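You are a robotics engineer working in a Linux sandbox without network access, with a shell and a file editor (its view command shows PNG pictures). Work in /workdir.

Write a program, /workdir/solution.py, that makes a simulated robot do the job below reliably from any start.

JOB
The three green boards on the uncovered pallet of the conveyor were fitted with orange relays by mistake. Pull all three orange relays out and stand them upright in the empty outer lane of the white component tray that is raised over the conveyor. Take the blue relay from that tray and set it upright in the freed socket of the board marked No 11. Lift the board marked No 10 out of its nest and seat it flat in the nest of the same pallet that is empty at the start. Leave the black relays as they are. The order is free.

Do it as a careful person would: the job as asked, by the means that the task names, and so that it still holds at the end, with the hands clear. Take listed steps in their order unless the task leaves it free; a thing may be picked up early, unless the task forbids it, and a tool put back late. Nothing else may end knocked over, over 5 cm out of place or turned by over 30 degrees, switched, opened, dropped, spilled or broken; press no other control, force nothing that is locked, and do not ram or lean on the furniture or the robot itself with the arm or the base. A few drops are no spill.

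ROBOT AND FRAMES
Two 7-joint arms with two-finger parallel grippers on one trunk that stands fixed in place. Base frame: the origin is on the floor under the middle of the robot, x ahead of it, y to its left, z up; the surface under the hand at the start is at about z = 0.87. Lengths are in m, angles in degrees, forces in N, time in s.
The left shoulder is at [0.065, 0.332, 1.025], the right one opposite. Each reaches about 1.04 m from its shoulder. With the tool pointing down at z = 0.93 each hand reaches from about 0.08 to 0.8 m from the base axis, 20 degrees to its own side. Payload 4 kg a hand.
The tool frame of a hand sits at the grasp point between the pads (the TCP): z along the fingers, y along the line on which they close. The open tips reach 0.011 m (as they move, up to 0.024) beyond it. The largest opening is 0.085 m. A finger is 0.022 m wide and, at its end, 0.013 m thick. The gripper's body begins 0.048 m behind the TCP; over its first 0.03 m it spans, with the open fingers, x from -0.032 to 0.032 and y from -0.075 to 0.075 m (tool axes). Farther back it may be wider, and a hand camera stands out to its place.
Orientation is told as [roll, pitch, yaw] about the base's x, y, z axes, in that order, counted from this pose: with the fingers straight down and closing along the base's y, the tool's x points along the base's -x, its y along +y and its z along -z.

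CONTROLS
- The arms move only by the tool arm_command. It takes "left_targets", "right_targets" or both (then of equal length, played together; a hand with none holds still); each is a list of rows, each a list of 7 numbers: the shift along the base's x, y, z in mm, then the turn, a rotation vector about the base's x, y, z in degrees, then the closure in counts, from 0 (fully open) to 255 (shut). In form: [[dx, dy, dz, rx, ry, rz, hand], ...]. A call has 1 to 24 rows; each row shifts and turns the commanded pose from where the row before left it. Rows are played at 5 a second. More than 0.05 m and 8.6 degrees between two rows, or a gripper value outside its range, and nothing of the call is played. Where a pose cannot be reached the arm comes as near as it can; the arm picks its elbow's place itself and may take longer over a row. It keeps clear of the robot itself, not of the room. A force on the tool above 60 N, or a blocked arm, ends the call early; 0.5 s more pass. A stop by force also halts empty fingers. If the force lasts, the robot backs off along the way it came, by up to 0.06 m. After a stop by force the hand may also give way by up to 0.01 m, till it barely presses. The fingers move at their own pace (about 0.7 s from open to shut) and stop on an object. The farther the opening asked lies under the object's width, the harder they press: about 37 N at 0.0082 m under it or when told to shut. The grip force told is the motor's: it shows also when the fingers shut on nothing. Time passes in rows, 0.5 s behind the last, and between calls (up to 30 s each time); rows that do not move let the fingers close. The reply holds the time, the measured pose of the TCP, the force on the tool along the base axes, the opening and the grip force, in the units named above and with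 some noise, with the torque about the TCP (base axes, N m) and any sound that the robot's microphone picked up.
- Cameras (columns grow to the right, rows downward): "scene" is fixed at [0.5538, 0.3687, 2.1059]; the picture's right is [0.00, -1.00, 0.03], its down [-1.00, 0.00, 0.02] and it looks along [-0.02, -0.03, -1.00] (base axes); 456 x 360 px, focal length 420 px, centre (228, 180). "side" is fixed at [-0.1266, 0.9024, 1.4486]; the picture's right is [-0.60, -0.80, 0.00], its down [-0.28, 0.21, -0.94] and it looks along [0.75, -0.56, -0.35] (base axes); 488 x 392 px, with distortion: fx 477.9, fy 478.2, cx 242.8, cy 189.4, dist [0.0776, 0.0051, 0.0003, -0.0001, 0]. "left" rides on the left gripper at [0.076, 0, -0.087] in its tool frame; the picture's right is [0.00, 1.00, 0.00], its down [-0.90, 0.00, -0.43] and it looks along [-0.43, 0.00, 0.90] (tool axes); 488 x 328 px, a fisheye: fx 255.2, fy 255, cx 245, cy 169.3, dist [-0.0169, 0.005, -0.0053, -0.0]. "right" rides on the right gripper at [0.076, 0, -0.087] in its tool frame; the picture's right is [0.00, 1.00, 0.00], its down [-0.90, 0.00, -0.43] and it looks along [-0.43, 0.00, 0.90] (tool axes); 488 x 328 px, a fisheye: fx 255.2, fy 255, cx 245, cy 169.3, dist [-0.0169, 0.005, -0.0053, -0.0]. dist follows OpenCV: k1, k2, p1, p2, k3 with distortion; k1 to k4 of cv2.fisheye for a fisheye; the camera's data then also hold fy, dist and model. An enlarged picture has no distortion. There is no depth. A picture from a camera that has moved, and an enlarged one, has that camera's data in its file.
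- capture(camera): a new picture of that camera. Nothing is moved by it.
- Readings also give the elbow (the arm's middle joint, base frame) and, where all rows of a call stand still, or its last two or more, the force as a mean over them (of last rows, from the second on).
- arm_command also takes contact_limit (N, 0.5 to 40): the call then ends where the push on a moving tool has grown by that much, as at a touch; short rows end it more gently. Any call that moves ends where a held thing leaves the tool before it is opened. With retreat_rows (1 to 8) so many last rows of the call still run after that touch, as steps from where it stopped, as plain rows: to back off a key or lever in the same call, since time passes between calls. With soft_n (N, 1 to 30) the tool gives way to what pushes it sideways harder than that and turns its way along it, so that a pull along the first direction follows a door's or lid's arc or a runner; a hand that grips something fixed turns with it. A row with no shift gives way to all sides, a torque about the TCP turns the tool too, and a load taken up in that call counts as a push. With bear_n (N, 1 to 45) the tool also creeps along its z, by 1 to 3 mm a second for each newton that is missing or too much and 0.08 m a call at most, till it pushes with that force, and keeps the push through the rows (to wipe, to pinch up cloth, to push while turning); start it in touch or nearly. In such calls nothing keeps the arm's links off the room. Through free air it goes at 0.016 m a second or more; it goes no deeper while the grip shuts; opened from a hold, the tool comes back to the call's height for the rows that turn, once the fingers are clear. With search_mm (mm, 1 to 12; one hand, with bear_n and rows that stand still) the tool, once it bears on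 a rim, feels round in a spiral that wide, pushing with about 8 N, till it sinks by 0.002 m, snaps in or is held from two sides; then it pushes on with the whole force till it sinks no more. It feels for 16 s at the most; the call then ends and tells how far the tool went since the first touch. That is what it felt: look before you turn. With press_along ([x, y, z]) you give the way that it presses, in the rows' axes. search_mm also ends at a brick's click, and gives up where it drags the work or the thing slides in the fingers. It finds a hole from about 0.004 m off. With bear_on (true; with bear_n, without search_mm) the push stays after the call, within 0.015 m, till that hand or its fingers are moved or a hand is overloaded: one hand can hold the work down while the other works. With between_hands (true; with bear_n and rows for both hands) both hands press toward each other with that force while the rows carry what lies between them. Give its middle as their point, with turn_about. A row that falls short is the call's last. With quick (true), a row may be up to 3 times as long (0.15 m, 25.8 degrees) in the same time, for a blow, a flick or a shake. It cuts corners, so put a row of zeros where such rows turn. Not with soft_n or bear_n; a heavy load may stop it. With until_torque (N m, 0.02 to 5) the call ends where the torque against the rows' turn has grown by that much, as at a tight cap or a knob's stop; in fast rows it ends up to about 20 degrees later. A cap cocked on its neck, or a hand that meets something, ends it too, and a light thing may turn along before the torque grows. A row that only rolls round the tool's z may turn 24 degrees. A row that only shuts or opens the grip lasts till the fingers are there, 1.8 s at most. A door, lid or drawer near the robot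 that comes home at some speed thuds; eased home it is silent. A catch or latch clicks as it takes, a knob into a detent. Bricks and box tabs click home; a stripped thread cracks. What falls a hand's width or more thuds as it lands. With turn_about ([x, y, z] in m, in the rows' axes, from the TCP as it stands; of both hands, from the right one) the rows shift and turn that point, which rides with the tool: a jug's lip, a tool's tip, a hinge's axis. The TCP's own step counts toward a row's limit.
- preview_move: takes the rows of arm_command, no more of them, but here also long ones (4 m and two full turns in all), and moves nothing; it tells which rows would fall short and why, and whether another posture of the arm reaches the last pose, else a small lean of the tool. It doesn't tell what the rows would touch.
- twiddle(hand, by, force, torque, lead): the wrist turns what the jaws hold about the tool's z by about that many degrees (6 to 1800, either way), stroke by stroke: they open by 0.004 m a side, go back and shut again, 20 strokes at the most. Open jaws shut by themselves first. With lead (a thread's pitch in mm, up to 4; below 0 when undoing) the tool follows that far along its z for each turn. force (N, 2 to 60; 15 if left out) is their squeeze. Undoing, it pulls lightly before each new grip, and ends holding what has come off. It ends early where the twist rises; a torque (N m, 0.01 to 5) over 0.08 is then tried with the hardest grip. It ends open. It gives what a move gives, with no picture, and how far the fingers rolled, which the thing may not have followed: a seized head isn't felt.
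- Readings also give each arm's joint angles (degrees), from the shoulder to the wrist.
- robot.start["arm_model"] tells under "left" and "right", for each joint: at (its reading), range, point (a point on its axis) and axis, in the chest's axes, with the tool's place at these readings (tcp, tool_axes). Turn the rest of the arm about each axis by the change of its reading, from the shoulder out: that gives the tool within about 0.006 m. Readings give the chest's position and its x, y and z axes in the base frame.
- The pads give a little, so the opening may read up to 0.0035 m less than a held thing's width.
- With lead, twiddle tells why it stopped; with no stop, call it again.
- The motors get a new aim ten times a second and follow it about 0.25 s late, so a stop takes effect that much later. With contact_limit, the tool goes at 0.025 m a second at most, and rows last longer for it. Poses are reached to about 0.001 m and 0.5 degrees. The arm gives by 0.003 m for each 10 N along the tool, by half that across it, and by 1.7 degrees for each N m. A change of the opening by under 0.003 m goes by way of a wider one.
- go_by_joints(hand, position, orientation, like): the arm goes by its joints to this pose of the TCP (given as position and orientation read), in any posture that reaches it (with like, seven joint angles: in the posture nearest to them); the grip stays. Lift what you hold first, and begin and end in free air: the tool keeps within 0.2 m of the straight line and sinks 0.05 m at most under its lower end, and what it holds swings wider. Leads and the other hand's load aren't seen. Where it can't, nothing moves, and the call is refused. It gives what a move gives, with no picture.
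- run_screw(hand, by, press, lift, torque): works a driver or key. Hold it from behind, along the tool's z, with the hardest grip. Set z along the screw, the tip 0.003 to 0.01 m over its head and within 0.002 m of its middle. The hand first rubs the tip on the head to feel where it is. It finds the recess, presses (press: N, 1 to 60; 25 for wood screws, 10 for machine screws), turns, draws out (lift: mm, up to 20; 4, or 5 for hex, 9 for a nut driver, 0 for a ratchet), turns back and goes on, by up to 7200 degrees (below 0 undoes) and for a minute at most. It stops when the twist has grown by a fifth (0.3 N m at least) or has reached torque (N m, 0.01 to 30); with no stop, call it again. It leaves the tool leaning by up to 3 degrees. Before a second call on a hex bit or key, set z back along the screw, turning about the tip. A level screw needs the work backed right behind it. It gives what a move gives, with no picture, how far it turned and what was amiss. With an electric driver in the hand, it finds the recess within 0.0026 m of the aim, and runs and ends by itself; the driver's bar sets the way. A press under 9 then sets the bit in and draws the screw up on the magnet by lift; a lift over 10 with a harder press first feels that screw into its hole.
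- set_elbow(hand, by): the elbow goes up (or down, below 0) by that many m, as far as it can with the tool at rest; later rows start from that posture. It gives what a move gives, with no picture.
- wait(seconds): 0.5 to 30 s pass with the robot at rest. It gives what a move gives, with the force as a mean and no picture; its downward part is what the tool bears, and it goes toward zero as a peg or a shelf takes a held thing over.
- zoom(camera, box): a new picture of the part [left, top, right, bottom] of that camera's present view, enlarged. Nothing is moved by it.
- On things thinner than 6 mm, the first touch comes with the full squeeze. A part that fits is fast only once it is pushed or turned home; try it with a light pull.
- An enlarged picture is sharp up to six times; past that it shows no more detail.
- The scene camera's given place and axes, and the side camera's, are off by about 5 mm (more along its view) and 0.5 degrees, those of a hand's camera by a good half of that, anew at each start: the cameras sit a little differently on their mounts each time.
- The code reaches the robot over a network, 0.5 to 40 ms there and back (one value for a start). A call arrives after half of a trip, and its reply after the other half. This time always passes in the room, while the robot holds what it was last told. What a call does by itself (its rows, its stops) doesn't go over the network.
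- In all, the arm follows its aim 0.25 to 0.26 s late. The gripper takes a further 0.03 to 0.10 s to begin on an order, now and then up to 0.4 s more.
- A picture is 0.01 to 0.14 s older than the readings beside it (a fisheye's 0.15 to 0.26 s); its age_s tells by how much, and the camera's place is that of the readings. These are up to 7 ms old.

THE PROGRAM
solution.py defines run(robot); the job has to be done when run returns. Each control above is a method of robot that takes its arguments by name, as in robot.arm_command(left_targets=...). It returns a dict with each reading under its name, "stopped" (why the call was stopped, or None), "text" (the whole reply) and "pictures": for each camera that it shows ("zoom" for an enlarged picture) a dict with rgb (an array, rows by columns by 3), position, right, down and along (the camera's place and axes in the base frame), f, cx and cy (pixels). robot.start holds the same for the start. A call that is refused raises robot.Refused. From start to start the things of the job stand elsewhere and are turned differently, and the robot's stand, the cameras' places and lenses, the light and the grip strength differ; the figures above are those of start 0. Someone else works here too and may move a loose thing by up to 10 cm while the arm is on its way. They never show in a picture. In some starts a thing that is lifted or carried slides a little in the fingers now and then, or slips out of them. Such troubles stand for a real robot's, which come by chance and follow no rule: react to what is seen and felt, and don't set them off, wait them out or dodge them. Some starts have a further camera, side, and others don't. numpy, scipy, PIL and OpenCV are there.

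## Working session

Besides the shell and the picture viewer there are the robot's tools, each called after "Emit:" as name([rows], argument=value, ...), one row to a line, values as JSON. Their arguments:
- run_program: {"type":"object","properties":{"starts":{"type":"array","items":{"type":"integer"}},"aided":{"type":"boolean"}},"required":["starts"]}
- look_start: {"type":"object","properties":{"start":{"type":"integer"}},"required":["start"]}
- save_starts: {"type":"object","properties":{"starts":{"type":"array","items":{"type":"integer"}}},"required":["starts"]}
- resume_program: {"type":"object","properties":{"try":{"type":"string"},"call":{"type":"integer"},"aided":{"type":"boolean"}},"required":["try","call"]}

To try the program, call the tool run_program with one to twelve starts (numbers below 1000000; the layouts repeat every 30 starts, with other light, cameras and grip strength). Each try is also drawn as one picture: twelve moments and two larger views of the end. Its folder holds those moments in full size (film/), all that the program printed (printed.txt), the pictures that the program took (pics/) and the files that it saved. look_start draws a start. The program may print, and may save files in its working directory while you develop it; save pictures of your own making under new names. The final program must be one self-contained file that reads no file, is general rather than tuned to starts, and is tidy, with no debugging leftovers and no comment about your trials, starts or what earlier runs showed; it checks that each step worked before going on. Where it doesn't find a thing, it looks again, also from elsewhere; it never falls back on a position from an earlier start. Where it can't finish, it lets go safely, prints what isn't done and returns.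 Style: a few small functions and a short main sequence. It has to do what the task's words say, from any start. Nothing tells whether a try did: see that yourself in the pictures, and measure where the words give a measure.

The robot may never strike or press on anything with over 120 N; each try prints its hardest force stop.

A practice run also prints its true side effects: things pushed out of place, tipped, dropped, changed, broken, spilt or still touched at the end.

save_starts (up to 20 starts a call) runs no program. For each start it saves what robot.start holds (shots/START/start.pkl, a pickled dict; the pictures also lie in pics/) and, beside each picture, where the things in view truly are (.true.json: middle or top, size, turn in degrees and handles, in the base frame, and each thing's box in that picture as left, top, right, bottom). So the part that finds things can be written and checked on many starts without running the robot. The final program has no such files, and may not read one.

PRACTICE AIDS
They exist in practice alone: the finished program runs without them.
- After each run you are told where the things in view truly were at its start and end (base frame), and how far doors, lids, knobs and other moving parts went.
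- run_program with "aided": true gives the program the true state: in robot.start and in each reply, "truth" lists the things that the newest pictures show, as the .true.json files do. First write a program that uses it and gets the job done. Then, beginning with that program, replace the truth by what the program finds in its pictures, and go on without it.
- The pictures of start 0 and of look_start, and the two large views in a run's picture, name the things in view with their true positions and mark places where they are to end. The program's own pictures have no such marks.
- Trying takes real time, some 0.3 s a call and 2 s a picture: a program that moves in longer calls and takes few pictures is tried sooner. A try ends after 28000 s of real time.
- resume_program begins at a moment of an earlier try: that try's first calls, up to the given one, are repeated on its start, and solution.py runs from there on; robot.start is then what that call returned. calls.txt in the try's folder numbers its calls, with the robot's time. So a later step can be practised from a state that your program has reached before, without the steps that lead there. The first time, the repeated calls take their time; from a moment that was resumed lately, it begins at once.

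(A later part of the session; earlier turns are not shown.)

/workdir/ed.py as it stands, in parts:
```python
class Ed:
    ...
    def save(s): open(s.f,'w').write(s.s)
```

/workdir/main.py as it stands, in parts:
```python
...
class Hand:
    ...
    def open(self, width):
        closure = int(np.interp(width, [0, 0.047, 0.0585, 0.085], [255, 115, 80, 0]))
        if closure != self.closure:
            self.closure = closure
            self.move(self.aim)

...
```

View /workdir/v/final10.png

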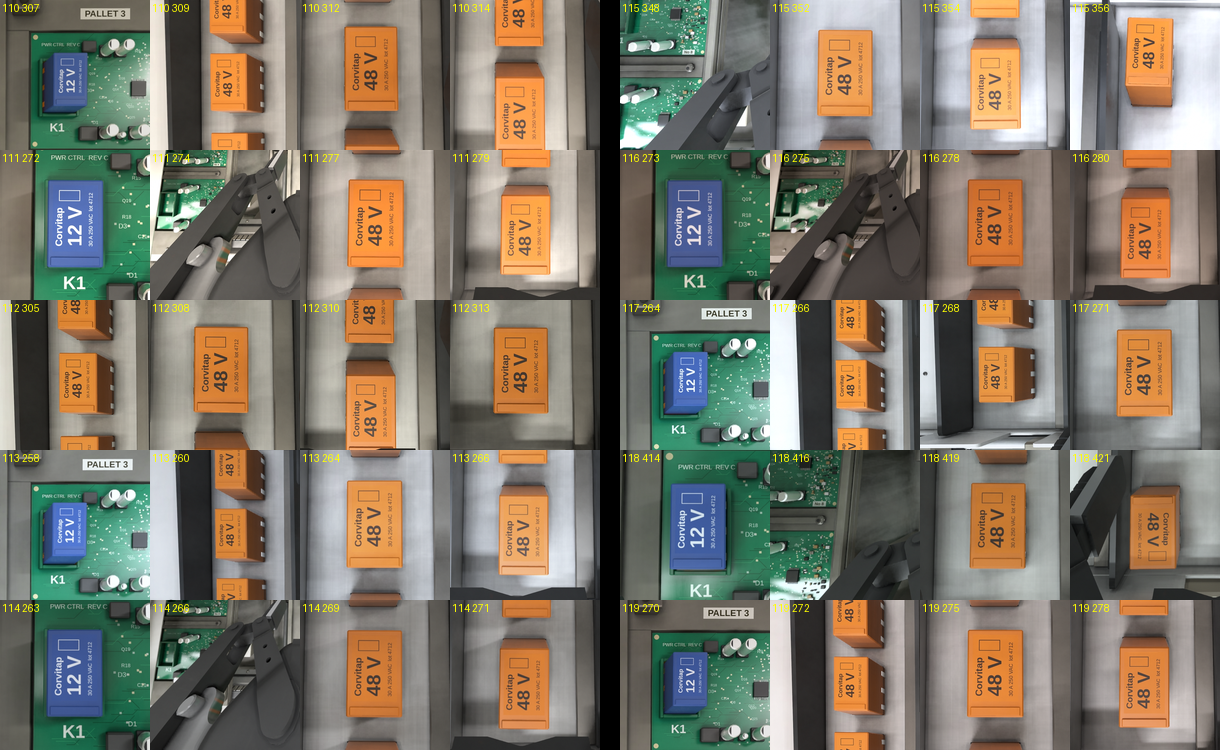

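Emit:
run_program(starts=[240,241,242,243,244,245,246,247,248,249])

```text
start 240: the program ran to its end; ended at 252 s after 240 calls; force stops 0; side effects: none; picture: runs/023_start240/film.png
truly, at the start (base frame, m): relay middle [0.524, 0.3, 0.948], turned -90.0 degrees; third lane of the cell component tray top [0.631, 0.635, 1.064], turned -90.0 degrees; relay middle [0.674, 0.3, 0.948], turned -90.0 degrees; relay middle [0.524, 0.113, 0.948], turned -90.0 degrees; relay middle [0.551, 0.747, 1.079], turned -90.0 degrees; relay socket of board No 11 top [0.674, 0.3, 0.933], turned -90.0 degrees; circuit board middle [0.522, 0.061, 0.941], turned -90.0 degrees; back right nest of pallet 3 top [0.672, 0.061, 0.931], turned -90.0 degrees; main switch middle [0.295, -0.335, 0.79], turned to 90.0 degrees (shut 0.0, open 90.0); conveyor direction switch middle [0.292, 0.323, 0.885], turned to 0.0 degrees (shut -45.0, open 45.0); emergency stop cover middle [0.291, 0.244, 0.903], turned to -0.0 degrees (shut 0.0, open 135.0); conveyor key switch middle [0.292, 0.287, 0.885], turned to 0.0 degrees (shut 0.0, open 90.0); conveyor start button middle [0.292, 0.36, 0.875], slid to -0.0 (shut 0.0, open 0.004); conveyor stop button middle [0.292, 0.398, 0.875], slid to -0.0 (shut 0.0, open 0.004); conveyor emergency stop middle [0.292, 0.244, 0.897], slid to 0.0 (shut 0.0, open 0.007); circuit board middle [0.522, 0.248, 0.941], turned -90.0 degrees
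truly, at the end (base frame, m): relay middle [0.531, 0.633, 1.079], turned -90.0 degrees; third lane of the cell component tray top [0.631, 0.635, 1.064], turned -90.0 degrees; relay middle [0.672, 0.634, 1.079], turned -90.0 degrees; relay middle [0.603, 0.633, 1.079], turned -90.0 degrees; relay middle [0.674, 0.301, 0.948], turned -90.0 degrees; relay socket of board No 11 top [0.674, 0.3, 0.933], turned -90.0 degrees; circuit board middle [0.673, 0.062, 0.941], turned -90.0 degrees; back right nest of pallet 3 top [0.673, 0.061, 0.931], turned -90.0 degrees; circuit board middle [0.522, 0.602, 0.941], turned -90.0 degrees; circuit board middle [0.523, 0.247, 0.941], turned -90.0 degrees; cell component tray middle [0.631, 0.727, 1.071], turned -90.0 degrees; main switch middle [0.295, -0.335, 0.79], turned to 90.0 degrees (shut 0.0, open 90.0); circuit board middle [0.672, 0.602, 0.941], turned -90.0 degrees; circuit board middle [0.672, 0.248, 0.941], turned -90.0 degrees; relay middle [0.501, 0.81, 1.079], turned -91.0 degrees; relay middle [0.552, 0.81, 1.079], turned -90.0 degrees
truly, parts that move: main switch turns from 0 (shut) to 90 (open) degrees: 90 at the start, 90 to 90 on the way, 90 at the end; conveyor direction switch turns from -45 (shut) to 45 (open) degrees: 0 at the start, 0 to 0 on the way, 0 at the end; emergency stop cover turns from 0 (shut) to 135 (open) degrees: -0 at the start, -0 to -0 on the way, -0 at the end; conveyor key switch turns from 0 (shut) to 90 (open) degrees: 0 at the start, 0 to 0 on the way, 0 at the end; conveyor start button slides from 0 (shut) to 4 (open) mm: -0 at the start, -0 to -0 on the way, -0 at the end; conveyor stop button slides from 0 (shut) to 4 (open) mm: -0 at the start, -0 to -0 on the way, -0 at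 the end; conveyor emergency stop slides from 0 (shut) to 7 (open) mm: 0 at the start, 0 to 0 on the way, 0 at the end

start 241: the program ran to its end; ended at 272 s after 263 calls; force stops 0; side effects: none; picture: runs/023_start241/film.png
truly, at the start (base frame, m): relay middle [0.524, 0.3, 0.948], turned -90.0 degrees; third lane of the cell component tray top [0.631, 0.602, 1.064], turned -90.0 degrees; relay middle [0.674, 0.3, 0.948], turned -90.0 degrees; relay middle [0.524, 0.113, 0.948], turned -90.0 degrees; relay middle [0.551, 0.714, 1.079], turned -90.0 degrees; relay socket of board No 11 top [0.674, 0.3, 0.933], turned -90.0 degrees; circuit board middle [0.522, 0.061, 0.941], turned -90.0 degrees; back right nest of pallet 3 top [0.672, 0.061, 0.931], turned -90.0 degrees; main switch middle [0.295, -0.335, 0.79], turned to 90.0 degrees (shut 0.0, open 90.0); emergency stop cover middle [0.291, 0.244, 0.903], turned to -0.0 degrees (shut 0.0, open 135.0); conveyor emergency stop middle [0.292, 0.244, 0.897], slid to 0.0 (shut 0.0, open 0.007); conveyor direction switch middle [0.292, 0.323, 0.885], turned to 0.0 degrees (shut -45.0, open 45.0); conveyor key switch middle [0.292, 0.287, 0.885], turned to 0.0 degrees (shut 0.0, open 90.0); conveyor start button middle [0.292, 0.36, 0.875], slid to -0.0 (shut 0.0, open 0.004); conveyor stop button middle [0.292, 0.398, 0.875], slid to -0.0 (shut 0.0, open 0.004); circuit board middle [0.522, 0.248, 0.941], turned -90.0 degrees
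truly, at the end (base frame, m): relay middle [0.53, 0.6, 1.079], turned -90.0 degrees; third lane of the cell component tray top [0.631, 0.602, 1.064], turned -90.0 degrees; relay middle [0.671, 0.601, 1.079], turned -90.0 degrees; relay middle [0.6, 0.601, 1.079], turned -90.0 degrees; relay middle [0.674, 0.301, 0.948], turned -90.0 degrees; relay socket of board No 11 top [0.674, 0.3, 0.933], turned -90.0 degrees; circuit board middle [0.673, 0.061, 0.941], turned -90.0 degrees; back right nest of pallet 3 top [0.673, 0.061, 0.931], turned -90.0 degrees; cell component tray middle [0.631, 0.694, 1.071], turned -90.0 degrees; circuit board middle [0.522, 0.602, 0.941], turned -90.0 degrees; relay middle [0.501, 0.777, 1.079], turned -91.0 degrees; relay middle [0.552, 0.777, 1.079], turned -90.0 degrees; circuit board middle [0.672, 0.602, 0.941], turned -90.0 degrees; main switch middle [0.295, -0.335, 0.79], turned to 90.0 degrees (shut 0.0, open 90.0); circuit board middle [0.522, 0.248, 0.941], turned -90.0 degrees; relay middle [0.603, 0.777, 1.079], turned -90.0 degrees
truly, parts that move: main switch turns from 0 (shut) to 90 (open) degrees: 90 at the start, 90 to 90 on the way, 90 at the end; emergency stop cover turns from 0 (shut) to 135 (open) degrees: -0 at the start, -0 to -0 on the way, -0 at the end; conveyor emergency stop slides from 0 (shut) to 7 (open) mm: 0 at the start, 0 to 0 on the way, 0 at the end; conveyor direction switch turns from -45 (shut) to 45 (open) degrees: 0 at the start, 0 to 0 on the way, 0 at the end; conveyor key switch turns from 0 (shut) to 90 (open) degrees: 0 at the start, 0 to 0 on the way, 0 at the end; conveyor start button slides from 0 (shut) to 4 (open) mm: -0 at the start, -0 to -0 on the way, -0 at the end; conveyor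 stop button slides from 0 (shut) to 4 (open) mm: -0 at the start, -0 to -0 on the way, -0 at the end
Setback: stopped in row 4 (left hand): the held thing left the tool; the commanded pose is now the measured one

start 242: the program ran to its end; ended at 260 s after 252 calls; force stops 0; side effects: none; picture: runs/023_start242/film.png
truly, at the start (base frame, m): relay middle [0.474, 0.3, 0.948], turned -90.0 degrees; third lane of the cell component tray top [0.581, 0.601, 1.064], turned -90.0 degrees; relay middle [0.624, 0.3, 0.948], turned -90.0 degrees; relay middle [0.474, 0.113, 0.948], turned -90.0 degrees; relay middle [0.501, 0.713, 1.079], turned -90.0 degrees; relay socket of board No 11 top [0.624, 0.3, 0.933], turned -90.0 degrees; circuit board middle [0.472, 0.061, 0.941], turned -90.0 degrees; back right nest of pallet 3 top [0.622, 0.061, 0.931], turned -90.0 degrees; main switch middle [0.245, -0.335, 0.79], turned to 90.0 degrees (shut 0.0, open 90.0); conveyor direction switch middle [0.242, 0.323, 0.885], turned to 0.0 degrees (shut -45.0, open 45.0); emergency stop cover middle [0.241, 0.244, 0.903], turned to -0.0 degrees (shut 0.0, open 135.0); conveyor start button middle [0.242, 0.36, 0.875], slid to -0.0 (shut 0.0, open 0.004); conveyor key switch middle [0.242, 0.287, 0.885], turned to 0.0 degrees (shut 0.0, open 90.0); conveyor stop button middle [0.242, 0.398, 0.875], slid to -0.0 (shut 0.0, open 0.004); conveyor emergency stop middle [0.242, 0.244, 0.897], slid to 0.0 (shut 0.0, open 0.007); circuit board middle [0.472, 0.248, 0.941], turned -90.0 degrees
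truly, at the end (base frame, m): relay middle [0.482, 0.599, 1.079], turned -90.0 degrees; third lane of the cell component tray top [0.581, 0.601, 1.064], turned -90.0 degrees; relay middle [0.622, 0.6, 1.079], turned -90.0 degrees; relay middle [0.552, 0.599, 1.079], turned -90.0 degrees; relay middle [0.624, 0.3, 0.948], turned -90.0 degrees; relay socket of board No 11 top [0.624, 0.3, 0.933], turned -90.0 degrees; circuit board middle [0.623, 0.062, 0.941], turned -90.0 degrees; back right nest of pallet 3 top [0.623, 0.061, 0.931], turned -90.0 degrees; cell component tray middle [0.581, 0.693, 1.071], turned -90.0 degrees; circuit board middle [0.472, 0.602, 0.941], turned -90.0 degrees; circuit board middle [0.473, 0.248, 0.941], turned -90.0 degrees; relay middle [0.451, 0.776, 1.079], turned -91.0 degrees; circuit board middle [0.622, 0.602, 0.941], turned -90.0 degrees; relay middle [0.502, 0.776, 1.079], turned -90.0 degrees; main switch middle [0.245, -0.335, 0.79], turned to 90.0 degrees (shut 0.0, open 90.0); relay middle [0.553, 0.776, 1.079], turned -90.0 degrees
truly, parts that move: main switch turns from 0 (shut) to 90 (open) degrees: 90 at the start, 90 to 90 on the way, 90 at the end; conveyor direction switch turns from -45 (shut) to 45 (open) degrees: 0 at the start, 0 to 0 on the way, 0 at the end; emergency stop cover turns from 0 (shut) to 135 (open) degrees: -0 at the start, -0 to -0 on the way, -0 at the end; conveyor start button slides from 0 (shut) to 4 (open) mm: -0 at the start, -0 to -0 on the way, -0 at the end; conveyor key switch turns from 0 (shut) to 90 (open) degrees: 0 at the start, 0 to 0 on the way, 0 at the end; conveyor stop button slides from 0 (shut) to 4 (open) mm: -0 at the start, -0 to -0 on the way, -0 at the end; conveyor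 emergency stop slides from 0 (shut) to 7 (open) mm: 0 at the start, 0 to 0 on the way, 0 at the end

start 243: the program ran to its end; ended at 242 s after 242 calls; force stops 0; side effects: none; picture: runs/023_start243/film.png
truly, at the start (base frame, m): relay middle [0.524, 0.35, 0.948], turned -90.0 degrees; third lane of the cell component tray top [0.631, 0.679, 1.064], turned -90.0 degrees; relay middle [0.674, 0.35, 0.948], turned -90.0 degrees; relay middle [0.524, 0.163, 0.948], turned -90.0 degrees; relay middle [0.551, 0.791, 1.079], turned -90.0 degrees; relay socket of board No 11 top [0.674, 0.35, 0.933], turned -90.0 degrees; circuit board middle [0.522, 0.111, 0.941], turned -90.0 degrees; back right nest of pallet 3 top [0.672, 0.111, 0.931], turned -90.0 degrees; main switch middle [0.295, -0.285, 0.79], turned to 90.0 degrees (shut 0.0, open 90.0); emergency stop cover middle [0.291, 0.294, 0.903], turned to -0.0 degrees (shut 0.0, open 135.0); conveyor emergency stop middle [0.292, 0.294, 0.897], slid to 0.0 (shut 0.0, open 0.007); conveyor direction switch middle [0.292, 0.373, 0.885], turned to 0.0 degrees (shut -45.0, open 45.0); conveyor key switch middle [0.292, 0.337, 0.885], turned to 0.0 degrees (shut 0.0, open 90.0); conveyor start button middle [0.292, 0.41, 0.875], slid to -0.0 (shut 0.0, open 0.004); conveyor stop button middle [0.292, 0.448, 0.875], slid to -0.0 (shut 0.0, open 0.004); circuit board middle [0.522, 0.298, 0.941], turned -90.0 degrees
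truly, at the end (base frame, m): relay middle [0.536, 0.677, 1.079], turned -90.0 degrees; third lane of the cell component tray top [0.631, 0.679, 1.064], turned -90.0 degrees; relay middle [0.676, 0.677, 1.079], turned -90.0 degrees; relay middle [0.606, 0.677, 1.079], turned -90.0 degrees; relay middle [0.674, 0.35, 0.948], turned -90.0 degrees; relay socket of board No 11 top [0.674, 0.35, 0.933], turned -90.0 degrees; circuit board middle [0.672, 0.112, 0.941], turned -90.0 degrees; back right nest of pallet 3 top [0.673, 0.111, 0.931], turned -90.0 degrees; circuit board middle [0.522, 0.652, 0.941], turned -90.0 degrees; circuit board middle [0.523, 0.297, 0.941], turned -90.0 degrees; cell component tray middle [0.631, 0.771, 1.071], turned -90.0 degrees; main switch middle [0.295, -0.285, 0.79], turned to 90.0 degrees (shut 0.0, open 90.0); circuit board middle [0.672, 0.652, 0.941], turned -90.0 degrees; circuit board middle [0.673, 0.298, 0.941], turned -90.0 degrees; relay middle [0.501, 0.854, 1.079], turned -91.0 degrees; relay middle [0.552, 0.854, 1.079], turned -90.0 degrees
truly, parts that move: main switch turns from 0 (shut) to 90 (open) degrees: 90 at the start, 90 to 90 on the way, 90 at the end; emergency stop cover turns from 0 (shut) to 135 (open) degrees: -0 at the start, -0 to -0 on the way, -0 at the end; conveyor emergency stop slides from 0 (shut) to 7 (open) mm: 0 at the start, 0 to 0 on the way, 0 at the end; conveyor direction switch turns from -45 (shut) to 45 (open) degrees: 0 at the start, 0 to 0 on the way, 0 at the end; conveyor key switch turns from 0 (shut) to 90 (open) degrees: 0 at the start, 0 to 0 on the way, 0 at the end; conveyor start button slides from 0 (shut) to 4 (open) mm: -0 at the start, -0 to -0 on the way, -0 at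 the end; conveyor stop button slides from 0 (shut) to 4 (open) mm: -0 at the start, -0 to -0 on the way, -0 at the end

start 244: the program ran to its end; ended at 364 s after 345 calls; force stops 0; side effects: none; picture: runs/023_start244/film.png
truly, at the start (base frame, m): relay middle [0.524, 0.3, 0.948], turned -90.0 degrees; third lane of the cell component tray top [0.631, 0.601, 1.064], turned -90.0 degrees; relay middle [0.674, 0.3, 0.948], turned -90.0 degrees; relay middle [0.524, 0.113, 0.948], turned -90.0 degrees; relay middle [0.551, 0.713, 1.079], turned -90.0 degrees; relay socket of board No 11 top [0.674, 0.3, 0.933], turned -90.0 degrees; circuit board middle [0.522, 0.061, 0.941], turned -90.0 degrees; back right nest of pallet 3 top [0.672, 0.061, 0.931], turned -90.0 degrees; main switch middle [0.295, -0.335, 0.79], turned to 90.0 degrees (shut 0.0, open 90.0); emergency stop cover middle [0.291, 0.244, 0.903], turned to -0.0 degrees (shut 0.0, open 135.0); conveyor emergency stop middle [0.292, 0.244, 0.897], slid to 0.0 (shut 0.0, open 0.007); conveyor direction switch middle [0.292, 0.323, 0.885], turned to 0.0 degrees (shut -45.0, open 45.0); conveyor key switch middle [0.292, 0.287, 0.885], turned to 0.0 degrees (shut 0.0, open 90.0); conveyor start button middle [0.292, 0.36, 0.875], slid to -0.0 (shut 0.0, open 0.004); conveyor stop button middle [0.292, 0.398, 0.875], slid to -0.0 (shut 0.0, open 0.004); circuit board middle [0.522, 0.248, 0.941], turned -90.0 degrees
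truly, at the end (base frame, m): relay middle [0.525, 0.6, 1.079], turned -90.0 degrees; third lane of the cell component tray top [0.631, 0.601, 1.064], turned -90.0 degrees; relay middle [0.665, 0.599, 1.079], turned 90.0 degrees; relay middle [0.594, 0.599, 1.079], turned -90.0 degrees; relay middle [0.674, 0.299, 0.948], turned -90.0 degrees; relay socket of board No 11 top [0.674, 0.299, 0.933], turned -90.0 degrees; circuit board middle [0.671, 0.062, 0.941], turned -90.0 degrees; back right nest of pallet 3 top [0.673, 0.061, 0.931], turned -90.0 degrees; cell component tray middle [0.631, 0.693, 1.071], turned -90.0 degrees; circuit board middle [0.522, 0.602, 0.941], turned -90.0 degrees; relay middle [0.501, 0.776, 1.079], turned -91.0 degrees; relay middle [0.552, 0.776, 1.079], turned -90.0 degrees; circuit board middle [0.672, 0.602, 0.941], turned -90.0 degrees; main switch middle [0.295, -0.335, 0.79], turned to 90.0 degrees (shut 0.0, open 90.0); circuit board middle [0.522, 0.248, 0.941], turned -90.0 degrees; relay middle [0.603, 0.776, 1.079], turned -90.0 degrees
truly, parts that move: main switch turns from 0 (shut) to 90 (open) degrees: 90 at the start, 90 to 90 on the way, 90 at the end; emergency stop cover turns from 0 (shut) to 135 (open) degrees: -0 at the start, -0 to -0 on the way, -0 at the end; conveyor emergency stop slides from 0 (shut) to 7 (open) mm: 0 at the start, 0 to 0 on the way, 0 at the end; conveyor direction switch turns from -45 (shut) to 45 (open) degrees: 0 at the start, 0 to 0 on the way, 0 at the end; conveyor key switch turns from 0 (shut) to 90 (open) degrees: 0 at the start, 0 to 0 on the way, 0 at the end; conveyor start button slides from 0 (shut) to 4 (open) mm: -0 at the start, -0 to -0 on the way, -0 at the end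; conveyor stop button slides from 0 (shut) to 4 (open) mm: -0 at the start, -0 to -0 on the way, -0 at the end
Setback: stopped in row 7 (left hand): the held thing left the tool; the commanded pose is now the measured one

start 245: the program ran to its end; ended at 413 s after 412 calls; force stops 0; side effects: none; picture: runs/023_start245/film.png
truly, at the start (base frame, m): relay middle [0.524, 0.3, 0.948], turned -90.0 degrees; third lane of the cell component tray top [0.634, 0.617, 1.064], turned -90.0 degrees; relay middle [0.674, 0.3, 0.948], turned -90.0 degrees; relay middle [0.524, 0.113, 0.948], turned -90.0 degrees; relay middle [0.555, 0.73, 1.079], turned -90.0 degrees; relay socket of board No 11 top [0.674, 0.3, 0.933], turned -90.0 degrees; circuit board middle [0.522, 0.061, 0.941], turned -90.0 degrees; back right nest of pallet 3 top [0.672, 0.061, 0.931], turned -90.0 degrees; main switch middle [0.295, -0.335, 0.79], turned to 90.0 degrees (shut 0.0, open 90.0); conveyor direction switch middle [0.292, 0.323, 0.885], turned to 0.0 degrees (shut -45.0, open 45.0); emergency stop cover middle [0.291, 0.244, 0.903], turned to -0.0 degrees (shut 0.0, open 135.0); conveyor start button middle [0.292, 0.36, 0.875], slid to -0.0 (shut 0.0, open 0.004); conveyor stop button middle [0.292, 0.398, 0.875], slid to -0.0 (shut 0.0, open 0.004); conveyor key switch middle [0.292, 0.287, 0.885], turned to 0.0 degrees (shut 0.0, open 90.0); conveyor emergency stop middle [0.292, 0.244, 0.897], slid to 0.0 (shut 0.0, open 0.007); circuit board middle [0.522, 0.248, 0.941], turned -90.0 degrees
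truly, at the end (base frame, m): relay middle [0.528, 0.616, 1.079], turned -90.0 degrees; third lane of the cell component tray top [0.634, 0.617, 1.064], turned -90.0 degrees; relay middle [0.668, 0.615, 1.079], turned -90.0 degrees; relay middle [0.6, 0.617, 1.079], turned -89.0 degrees; relay middle [0.674, 0.3, 0.948], turned -90.0 degrees; relay socket of board No 11 top [0.674, 0.3, 0.933], turned -90.0 degrees; circuit board middle [0.673, 0.061, 0.941], turned -90.0 degrees; back right nest of pallet 3 top [0.673, 0.061, 0.931], turned -90.0 degrees; circuit board middle [0.522, 0.602, 0.941], turned -90.0 degrees; circuit board middle [0.523, 0.248, 0.941], turned -90.0 degrees; main switch middle [0.295, -0.335, 0.79], turned to 90.0 degrees (shut 0.0, open 90.0); cell component tray middle [0.634, 0.709, 1.071], turned -90.0 degrees; circuit board middle [0.672, 0.602, 0.941], turned -90.0 degrees; circuit board middle [0.672, 0.248, 0.941], turned -90.0 degrees; relay middle [0.506, 0.792, 1.079], turned -91.0 degrees; conveyor stop button middle [0.292, 0.398, 0.875], slid to -0.0 (shut 0.0, open 0.004)
truly, parts that move: main switch turns from 0 (shut) to 90 (open) degrees: 90 at the start, 90 to 90 on the way, 90 at the end; conveyor direction switch turns from -45 (shut) to 45 (open) degrees: 0 at the start, 0 to 0 on the way, 0 at the end; emergency stop cover turns from 0 (shut) to 135 (open) degrees: -0 at the start, -0 to -0 on the way, -0 at the end; conveyor start button slides from 0 (shut) to 4 (open) mm: -0 at the start, -0 to -0 on the way, -0 at the end; conveyor stop button slides from 0 (shut) to 4 (open) mm: -0 at the start, -0 to -0 on the way, -0 at the end; conveyor key switch turns from 0 (shut) to 90 (open) degrees: 0 at the start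, 0 to 0 on the way, 0 at the end; conveyor emergency stop slides from 0 (shut) to 7 (open) mm: 0 at the start, 0 to 0 on the way, 0 at the end
Setback: stopped in row 10 (left hand): the held thing left the tool; the commanded pose is now the measured one
Setback: stopped in row 1 (left hand): the held thing left the tool; the commanded pose is now the measured one

start 246: the program ran to its end; ended at 231 s after 234 calls; force stops 0; side effects: none; picture: runs/023_start246/film.png
truly, at the start (base frame, m): relay middle [0.524, 0.35, 0.948], turned -90.0 degrees; third lane of the cell component tray top [0.631, 0.658, 1.064], turned -90.0 degrees; relay middle [0.674, 0.35, 0.948], turned -90.0 degrees; relay middle [0.524, 0.163, 0.948], turned -90.0 degrees; relay middle [0.551, 0.77, 1.079], turned -90.0 degrees; relay socket of board No 11 top [0.674, 0.35, 0.933], turned -90.0 degrees; circuit board middle [0.522, 0.111, 0.941], turned -90.0 degrees; back right nest of pallet 3 top [0.672, 0.111, 0.931], turned -90.0 degrees; main switch middle [0.295, -0.285, 0.79], turned to 90.0 degrees (shut 0.0, open 90.0); emergency stop cover middle [0.291, 0.294, 0.903], turned to -0.0 degrees (shut 0.0, open 135.0); conveyor emergency stop middle [0.292, 0.294, 0.897], slid to 0.0 (shut 0.0, open 0.007); conveyor key switch middle [0.292, 0.337, 0.885], turned to 0.0 degrees (shut 0.0, open 90.0); conveyor direction switch middle [0.292, 0.373, 0.885], turned to 0.0 degrees (shut -45.0, open 45.0); conveyor start button middle [0.292, 0.41, 0.875], slid to -0.0 (shut 0.0, open 0.004); conveyor stop button middle [0.292, 0.448, 0.875], slid to -0.0 (shut 0.0, open 0.004); circuit board middle [0.522, 0.298, 0.941], turned -90.0 degrees
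truly, at the end (base frame, m): relay middle [0.533, 0.656, 1.079], turned -91.0 degrees; third lane of the cell component tray top [0.631, 0.658, 1.064], turned -90.0 degrees; relay middle [0.672, 0.656, 1.079], turned -90.0 degrees; relay middle [0.602, 0.656, 1.079], turned -90.0 degrees; relay middle [0.674, 0.35, 0.948], turned -90.0 degrees; relay socket of board No 11 top [0.674, 0.35, 0.933], turned -90.0 degrees; circuit board middle [0.672, 0.112, 0.941], turned -90.0 degrees; back right nest of pallet 3 top [0.673, 0.111, 0.931], turned -90.0 degrees; circuit board middle [0.522, 0.652, 0.941], turned -90.0 degrees; cell component tray middle [0.631, 0.75, 1.071], turned -90.0 degrees; circuit board middle [0.522, 0.298, 0.941], turned -90.0 degrees; main switch middle [0.295, -0.285, 0.79], turned to 90.0 degrees (shut 0.0, open 90.0); circuit board middle [0.672, 0.652, 0.941], turned -90.0 degrees; relay middle [0.501, 0.833, 1.079], turned -91.0 degrees; relay middle [0.552, 0.833, 1.079], turned -90.0 degrees; relay middle [0.603, 0.833, 1.079], turned -90.0 degrees
truly, parts that move: main switch turns from 0 (shut) to 90 (open) degrees: 90 at the start, 90 to 90 on the way, 90 at the end; emergency stop cover turns from 0 (shut) to 135 (open) degrees: -0 at the start, -0 to -0 on the way, -0 at the end; conveyor emergency stop slides from 0 (shut) to 7 (open) mm: 0 at the start, 0 to 0 on the way, 0 at the end; conveyor key switch turns from 0 (shut) to 90 (open) degrees: 0 at the start, 0 to 0 on the way, 0 at the end; conveyor direction switch turns from -45 (shut) to 45 (open) degrees: 0 at the start, 0 to 0 on the way, 0 at the end; conveyor start button slides from 0 (shut) to 4 (open) mm: -0 at the start, -0 to -0 on the way, -0 at the end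; conveyor stop button slides from 0 (shut) to 4 (open) mm: -0 at the start, -0 to -0 on the way, -0 at the end

start 247: the program ran to its end; ended at 266 s after 260 calls; force stops 0; side effects: none; picture: runs/023_start247/film.png
truly, at the start (base frame, m): relay middle [0.524, 0.3, 0.948], turned -90.0 degrees; third lane of the cell component tray top [0.631, 0.629, 1.064], turned -90.0 degrees; relay middle [0.674, 0.3, 0.948], turned -90.0 degrees; relay middle [0.524, 0.113, 0.948], turned -90.0 degrees; relay middle [0.551, 0.741, 1.079], turned -90.0 degrees; relay socket of board No 11 top [0.674, 0.3, 0.933], turned -90.0 degrees; circuit board middle [0.522, 0.061, 0.941], turned -90.0 degrees; back right nest of pallet 3 top [0.672, 0.061, 0.931], turned -90.0 degrees; main switch middle [0.295, -0.335, 0.79], turned to 90.0 degrees (shut 0.0, open 90.0); conveyor direction switch middle [0.292, 0.323, 0.885], turned to 0.0 degrees (shut -45.0, open 45.0); emergency stop cover middle [0.291, 0.244, 0.903], turned to -0.0 degrees (shut 0.0, open 135.0); conveyor start button middle [0.292, 0.36, 0.875], slid to -0.0 (shut 0.0, open 0.004); conveyor stop button middle [0.292, 0.398, 0.875], slid to -0.0 (shut 0.0, open 0.004); conveyor key switch middle [0.292, 0.287, 0.885], turned to 0.0 degrees (shut 0.0, open 90.0); conveyor emergency stop middle [0.292, 0.244, 0.897], slid to 0.0 (shut 0.0, open 0.007); circuit board middle [0.522, 0.248, 0.941], turned -90.0 degrees
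truly, at the end (base frame, m): relay middle [0.534, 0.627, 1.079], turned -90.0 degrees; third lane of the cell component tray top [0.631, 0.629, 1.064], turned -90.0 degrees; relay middle [0.674, 0.626, 1.079], turned -89.0 degrees; relay middle [0.605, 0.627, 1.079], turned -90.0 degrees; relay middle [0.675, 0.299, 0.948], turned -90.0 degrees; relay socket of board No 11 top [0.675, 0.3, 0.933], turned -90.0 degrees; circuit board middle [0.673, 0.062, 0.941], turned -90.0 degrees; back right nest of pallet 3 top [0.673, 0.061, 0.931], turned -90.0 degrees; circuit board middle [0.522, 0.602, 0.941], turned -90.0 degrees; cell component tray middle [0.631, 0.721, 1.071], turned -90.0 degrees; main switch middle [0.295, -0.335, 0.79], turned to 90.0 degrees (shut 0.0, open 90.0); circuit board middle [0.672, 0.602, 0.941], turned -90.0 degrees; circuit board middle [0.522, 0.248, 0.941], turned -90.0 degrees; relay middle [0.501, 0.804, 1.079], turned -91.0 degrees; relay middle [0.552, 0.804, 1.079], turned -90.0 degrees; relay middle [0.603, 0.804, 1.079], turned -90.0 degrees
truly, parts that move: main switch turns from 0 (shut) to 90 (open) degrees: 90 at the start, 90 to 90 on the way, 90 at the end; conveyor direction switch turns from -45 (shut) to 45 (open) degrees: 0 at the start, 0 to 0 on the way, 0 at the end; emergency stop cover turns from 0 (shut) to 135 (open) degrees: -0 at the start, -0 to -0 on the way, -0 at the end; conveyor start button slides from 0 (shut) to 4 (open) mm: -0 at the start, -0 to -0 on the way, -0 at the end; conveyor stop button slides from 0 (shut) to 4 (open) mm: -0 at the start, -0 to -0 on the way, -0 at the end; conveyor key switch turns from 0 (shut) to 90 (open) degrees: 0 at the start, 0 to 0 on the way, 0 at the end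; conveyor emergency stop slides from 0 (shut) to 7 (open) mm: 0 at the start, 0 to 0 on the way, 0 at the end
Setback: stopped in row 1 (left hand): the held thing left the tool; the commanded pose is now the measured one

start 248: the program ran to its end; ended at 257 s after 248 calls; force stops 0; side effects: none; picture: runs/023_start248/film.png
truly, at the start (base frame, m): relay middle [0.524, 0.3, 0.948], turned -90.0 degrees; third lane of the cell component tray top [0.631, 0.605, 1.064], turned -90.0 degrees; relay middle [0.674, 0.3, 0.948], turned -90.0 degrees; relay middle [0.524, 0.113, 0.948], turned -90.0 degrees; relay middle [0.551, 0.717, 1.079], turned -90.0 degrees; relay socket of board No 11 top [0.674, 0.3, 0.933], turned -90.0 degrees; circuit board middle [0.522, 0.061, 0.941], turned -90.0 degrees; back right nest of pallet 3 top [0.672, 0.061, 0.931], turned -90.0 degrees; main switch middle [0.295, -0.335, 0.79], turned to 90.0 degrees (shut 0.0, open 90.0); emergency stop cover middle [0.291, 0.244, 0.903], turned to -0.0 degrees (shut 0.0, open 135.0); conveyor emergency stop middle [0.292, 0.244, 0.897], slid to 0.0 (shut 0.0, open 0.007); conveyor key switch middle [0.292, 0.287, 0.885], turned to 0.0 degrees (shut 0.0, open 90.0); conveyor direction switch middle [0.292, 0.323, 0.885], turned to 0.0 degrees (shut -45.0, open 45.0); conveyor start button middle [0.292, 0.36, 0.875], slid to -0.0 (shut 0.0, open 0.004); conveyor stop button middle [0.292, 0.398, 0.875], slid to -0.0 (shut 0.0, open 0.004); circuit board middle [0.522, 0.248, 0.941], turned -90.0 degrees
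truly, at the end (base frame, m): relay middle [0.735, 0.603, 1.079], turned -90.0 degrees; third lane of the cell component tray top [0.631, 0.605, 1.064], turned -90.0 degrees; relay middle [0.674, 0.604, 1.079], turned -90.0 degrees; relay middle [0.559, 0.624, 1.079], turned -89.0 degrees; relay middle [0.675, 0.299, 0.948], turned -90.0 degrees; relay socket of board No 11 top [0.674, 0.3, 0.933], turned -90.0 degrees; circuit board middle [0.674, 0.062, 0.941], turned -90.0 degrees; back right nest of pallet 3 top [0.673, 0.061, 0.931], turned -90.0 degrees; cell component tray middle [0.631, 0.697, 1.071], turned -90.0 degrees; circuit board middle [0.522, 0.602, 0.941], turned -90.0 degrees; circuit board middle [0.522, 0.248, 0.941], turned -90.0 degrees; main switch middle [0.295, -0.335, 0.79], turned to 90.0 degrees (shut 0.0, open 90.0); relay middle [0.501, 0.78, 1.079], turned -91.0 degrees; circuit board middle [0.672, 0.602, 0.941], turned -90.0 degrees; relay middle [0.552, 0.78, 1.079], turned -90.0 degrees; relay middle [0.603, 0.78, 1.079], turned -90.0 degrees
truly, parts that move: main switch turns from 0 (shut) to 90 (open) degrees: 90 at the start, 90 to 90 on the way, 90 at the end; emergency stop cover turns from 0 (shut) to 135 (open) degrees: -0 at the start, -0 to -0 on the way, -0 at the end; conveyor emergency stop slides from 0 (shut) to 7 (open) mm: 0 at the start, 0 to 0 on the way, 0 at the end; conveyor key switch turns from 0 (shut) to 90 (open) degrees: 0 at the start, 0 to 0 on the way, 0 at the end; conveyor direction switch turns from -45 (shut) to 45 (open) degrees: 0 at the start, 0 to 0 on the way, 0 at the end; conveyor start button slides from 0 (shut) to 4 (open) mm: -0 at the start, -0 to -0 on the way, -0 at the end; conveyor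 stop button slides from 0 (shut) to 4 (open) mm: -0 at the start, -0 to -0 on the way, -0 at the end

start 249: the program ran to its end; ended at 287 s after 283 calls; force stops 0; side effects: none; picture: runs/023_start249/film.png
truly, at the start (base frame, m): relay middle [0.524, 0.3, 0.948], turned -90.0 degrees; third lane of the cell component tray top [0.631, 0.632, 1.064], turned -90.0 degrees; relay middle [0.674, 0.3, 0.948], turned -90.0 degrees; relay middle [0.524, 0.113, 0.948], turned -90.0 degrees; relay middle [0.551, 0.744, 1.079], turned -90.0 degrees; relay socket of board No 11 top [0.674, 0.3, 0.933], turned -90.0 degrees; circuit board middle [0.522, 0.061, 0.941], turned -90.0 degrees; back right nest of pallet 3 top [0.672, 0.061, 0.931], turned -90.0 degrees; main switch middle [0.295, -0.335, 0.79], turned to 90.0 degrees (shut 0.0, open 90.0); conveyor stop button middle [0.292, 0.398, 0.875], slid to -0.0 (shut 0.0, open 0.004); conveyor start button middle [0.292, 0.36, 0.875], slid to -0.0 (shut 0.0, open 0.004); conveyor direction switch middle [0.292, 0.323, 0.885], turned to 0.0 degrees (shut -45.0, open 45.0); conveyor key switch middle [0.292, 0.287, 0.885], turned to 0.0 degrees (shut 0.0, open 90.0); emergency stop cover middle [0.291, 0.244, 0.903], turned to -0.0 degrees (shut 0.0, open 135.0); conveyor emergency stop middle [0.292, 0.244, 0.897], slid to 0.0 (shut 0.0, open 0.007); circuit board middle [0.522, 0.602, 0.941], turned -90.0 degrees
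truly, at the end (base frame, m): relay middle [0.53, 0.63, 1.079], turned -90.0 degrees; third lane of the cell component tray top [0.631, 0.632, 1.064], turned -90.0 degrees; relay middle [0.669, 0.631, 1.079], turned -90.0 degrees; relay middle [0.6, 0.63, 1.079], turned -90.0 degrees; relay middle [0.675, 0.301, 0.948], turned -90.0 degrees; relay socket of board No 11 top [0.674, 0.3, 0.933], turned -90.0 degrees; circuit board middle [0.673, 0.062, 0.941], turned -90.0 degrees; back right nest of pallet 3 top [0.673, 0.061, 0.931], turned -90.0 degrees; circuit board middle [0.522, 0.602, 0.941], turned -90.0 degrees; cell component tray middle [0.631, 0.724, 1.071], turned -90.0 degrees; circuit board middle [0.672, 0.602, 0.941], turned -90.0 degrees; main switch middle [0.295, -0.335, 0.79], turned to 90.0 degrees (shut 0.0, open 90.0); circuit board middle [0.522, 0.248, 0.941], turned -90.0 degrees; relay middle [0.501, 0.807, 1.079], turned -91.0 degrees; relay middle [0.552, 0.807, 1.079], turned -90.0 degrees; relay middle [0.603, 0.807, 1.079], turned -90.0 degrees
truly, parts that move: main switch turns from 0 (shut) to 90 (open) degrees: 90 at the start, 90 to 90 on the way, 90 at the end; conveyor stop button slides from 0 (shut) to 4 (open) mm: -0 at the start, -0 to -0 on the way, -0 at the end; conveyor start button slides from 0 (shut) to 4 (open) mm: -0 at the start, -0 to -0 on the way, -0 at the end; conveyor direction switch turns from -45 (shut) to 45 (open) degrees: 0 at the start, 0 to 0 on the way, 0 at the end; conveyor key switch turns from 0 (shut) to 90 (open) degrees: 0 at the start, 0 to 0 on the way, 0 at the end; emergency stop cover turns from 0 (shut) to 135 (open) degrees: -0 at the start, -0 to -0 on the way, -0 at the end; conveyor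 emergency stop slides from 0 (shut) to 7 (open) mm: 0 at the start, 0 to 0 on the way, 0 at the end
Setback: stopped in row 4 (left hand): the held thing left the tool; the commanded pose is now the measured one
```

```bash
cd /workdir && python3 - <<'EOF'
import glob
from PIL import Image, ImageDraw
S=125; N=10
starts=range(240,250)
M=Image.new('RGB',(S*N,S*10),'black')
for i,s in enumerate(starts):
    fs=sorted(glob.glob(f'runs/023_start{s}/pics/*_zoom.png'))[-N:]
    for j,f in enumerate(fs):
        im=Image.open(f).convert('RGB').resize((S,S),Image.LANCZOS)
        ImageDraw.Draw(im).text((2,2),f'{s} {f[-12:-9]}',fill='yellow')
        M.paste(im,(j*S,i*S))
M.save('v/final20.png')
EOF
cmp solution.py main.py && cmp solution.py runs/023_start249/solution.py && cmp solution.py runs/022_start110/solution.py && echo "same file"; cat runs/023_start*/printed.txt | cut -c1-80
```

```text
same file
Setback: stopped in row 4 (left hand): the held thing left the tool; the command
Setback: stopped in row 7 (left hand): the held thing left the tool; the command
Setback: stopped in row 10 (left hand): the held thing left the tool; the comman
Setback: stopped in row 1 (left hand): the held thing left the tool; the command
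Setback: stopped in row 1 (left hand): the held thing left the tool; the command
Setback: stopped in row 4 (left hand): the held thing left the tool; the command
```

View /workdir/v/final20.png

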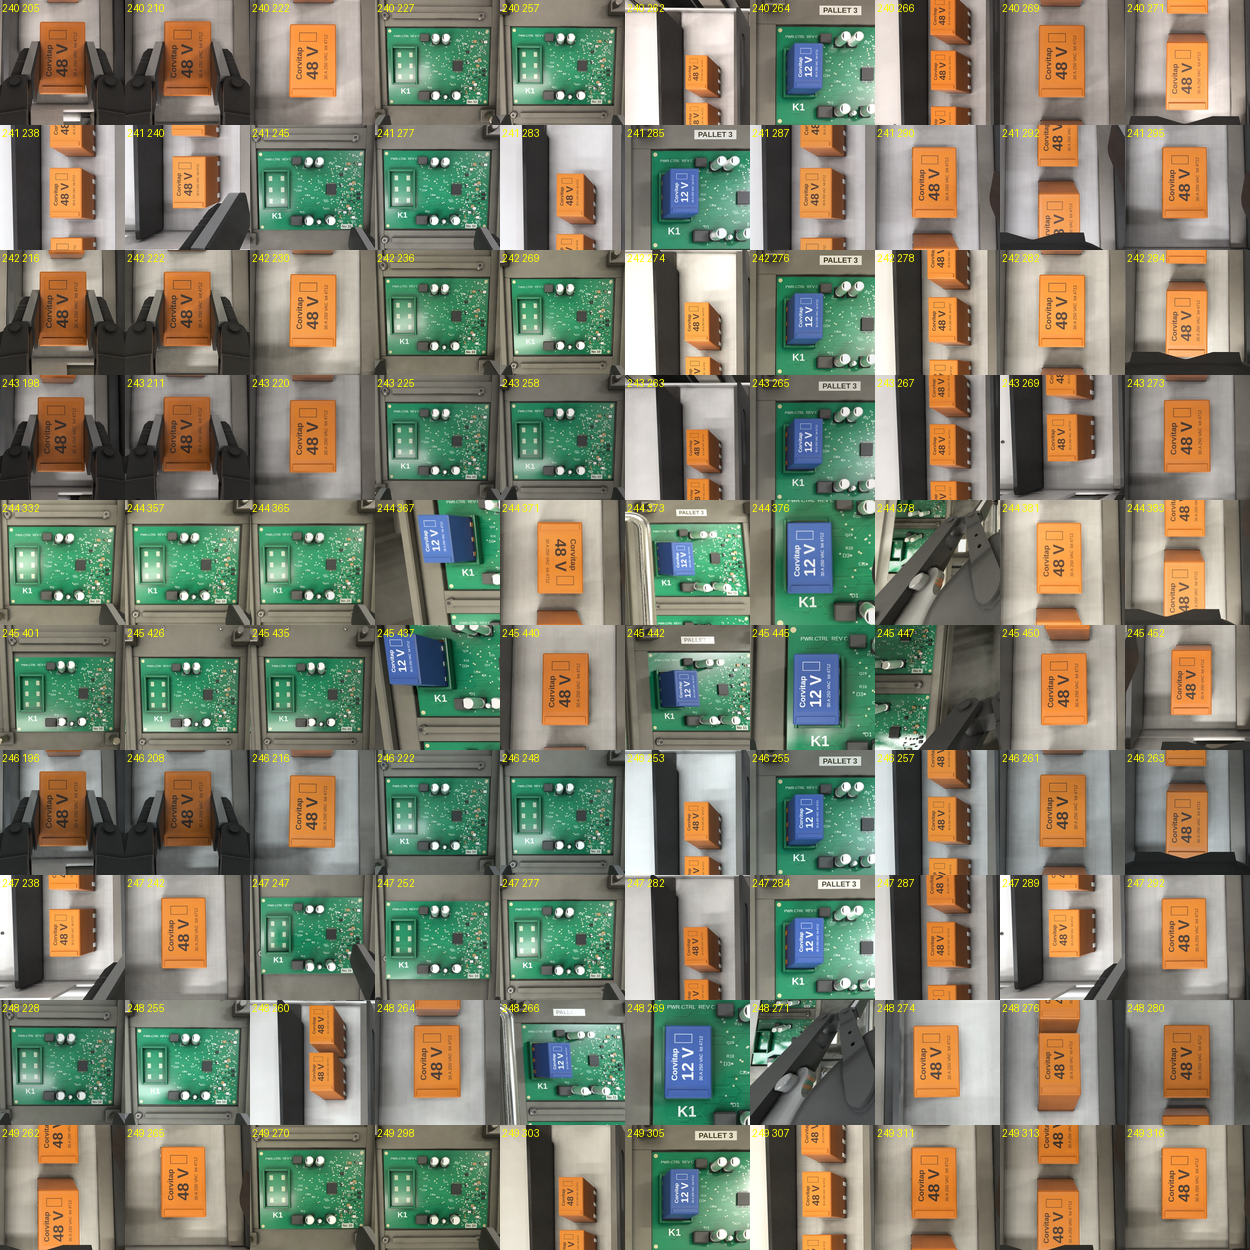

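View /workdir/runs/023_start245/film.png

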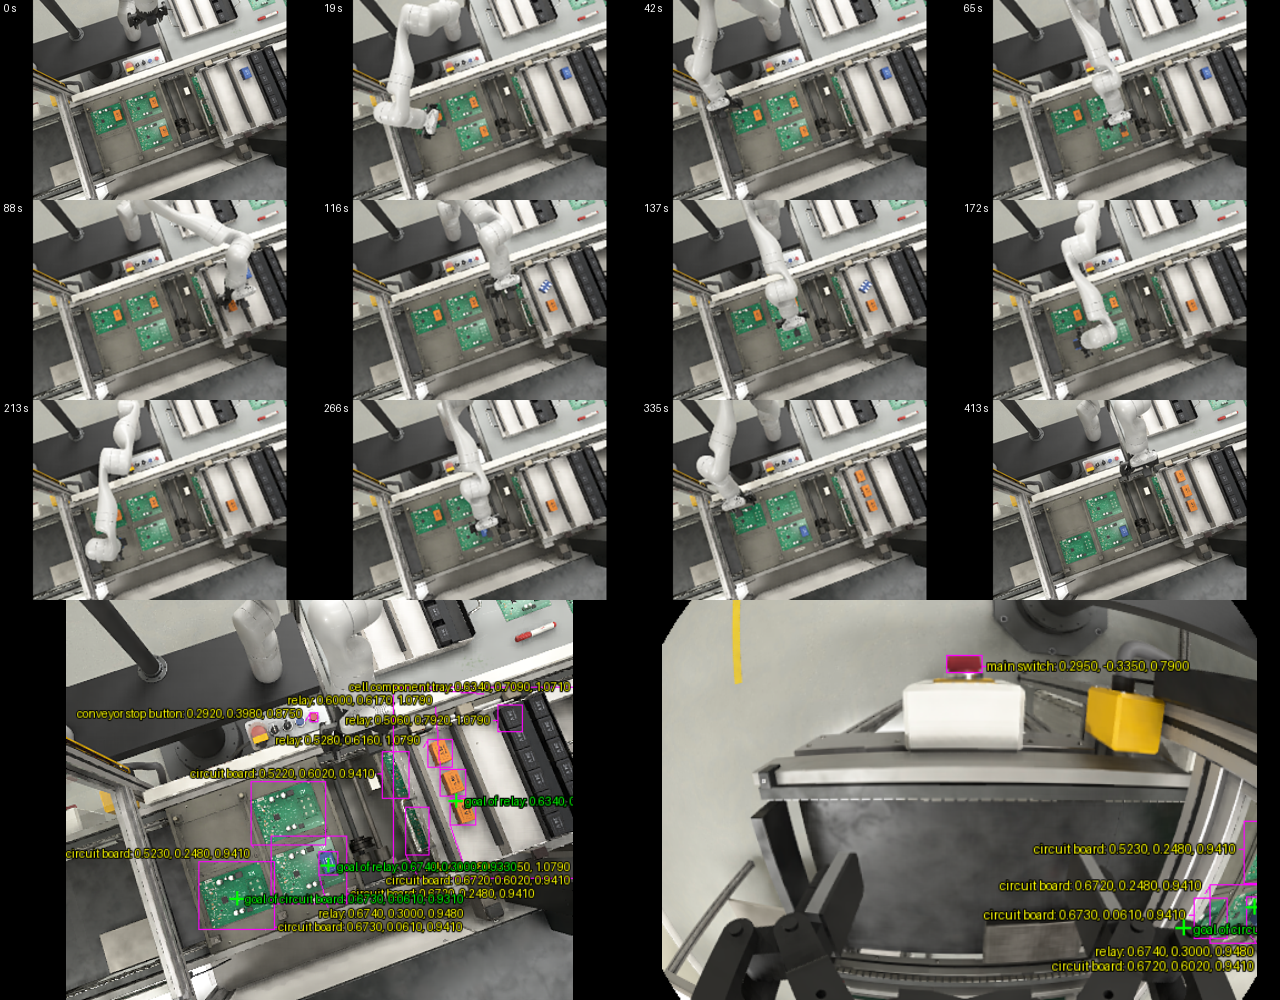

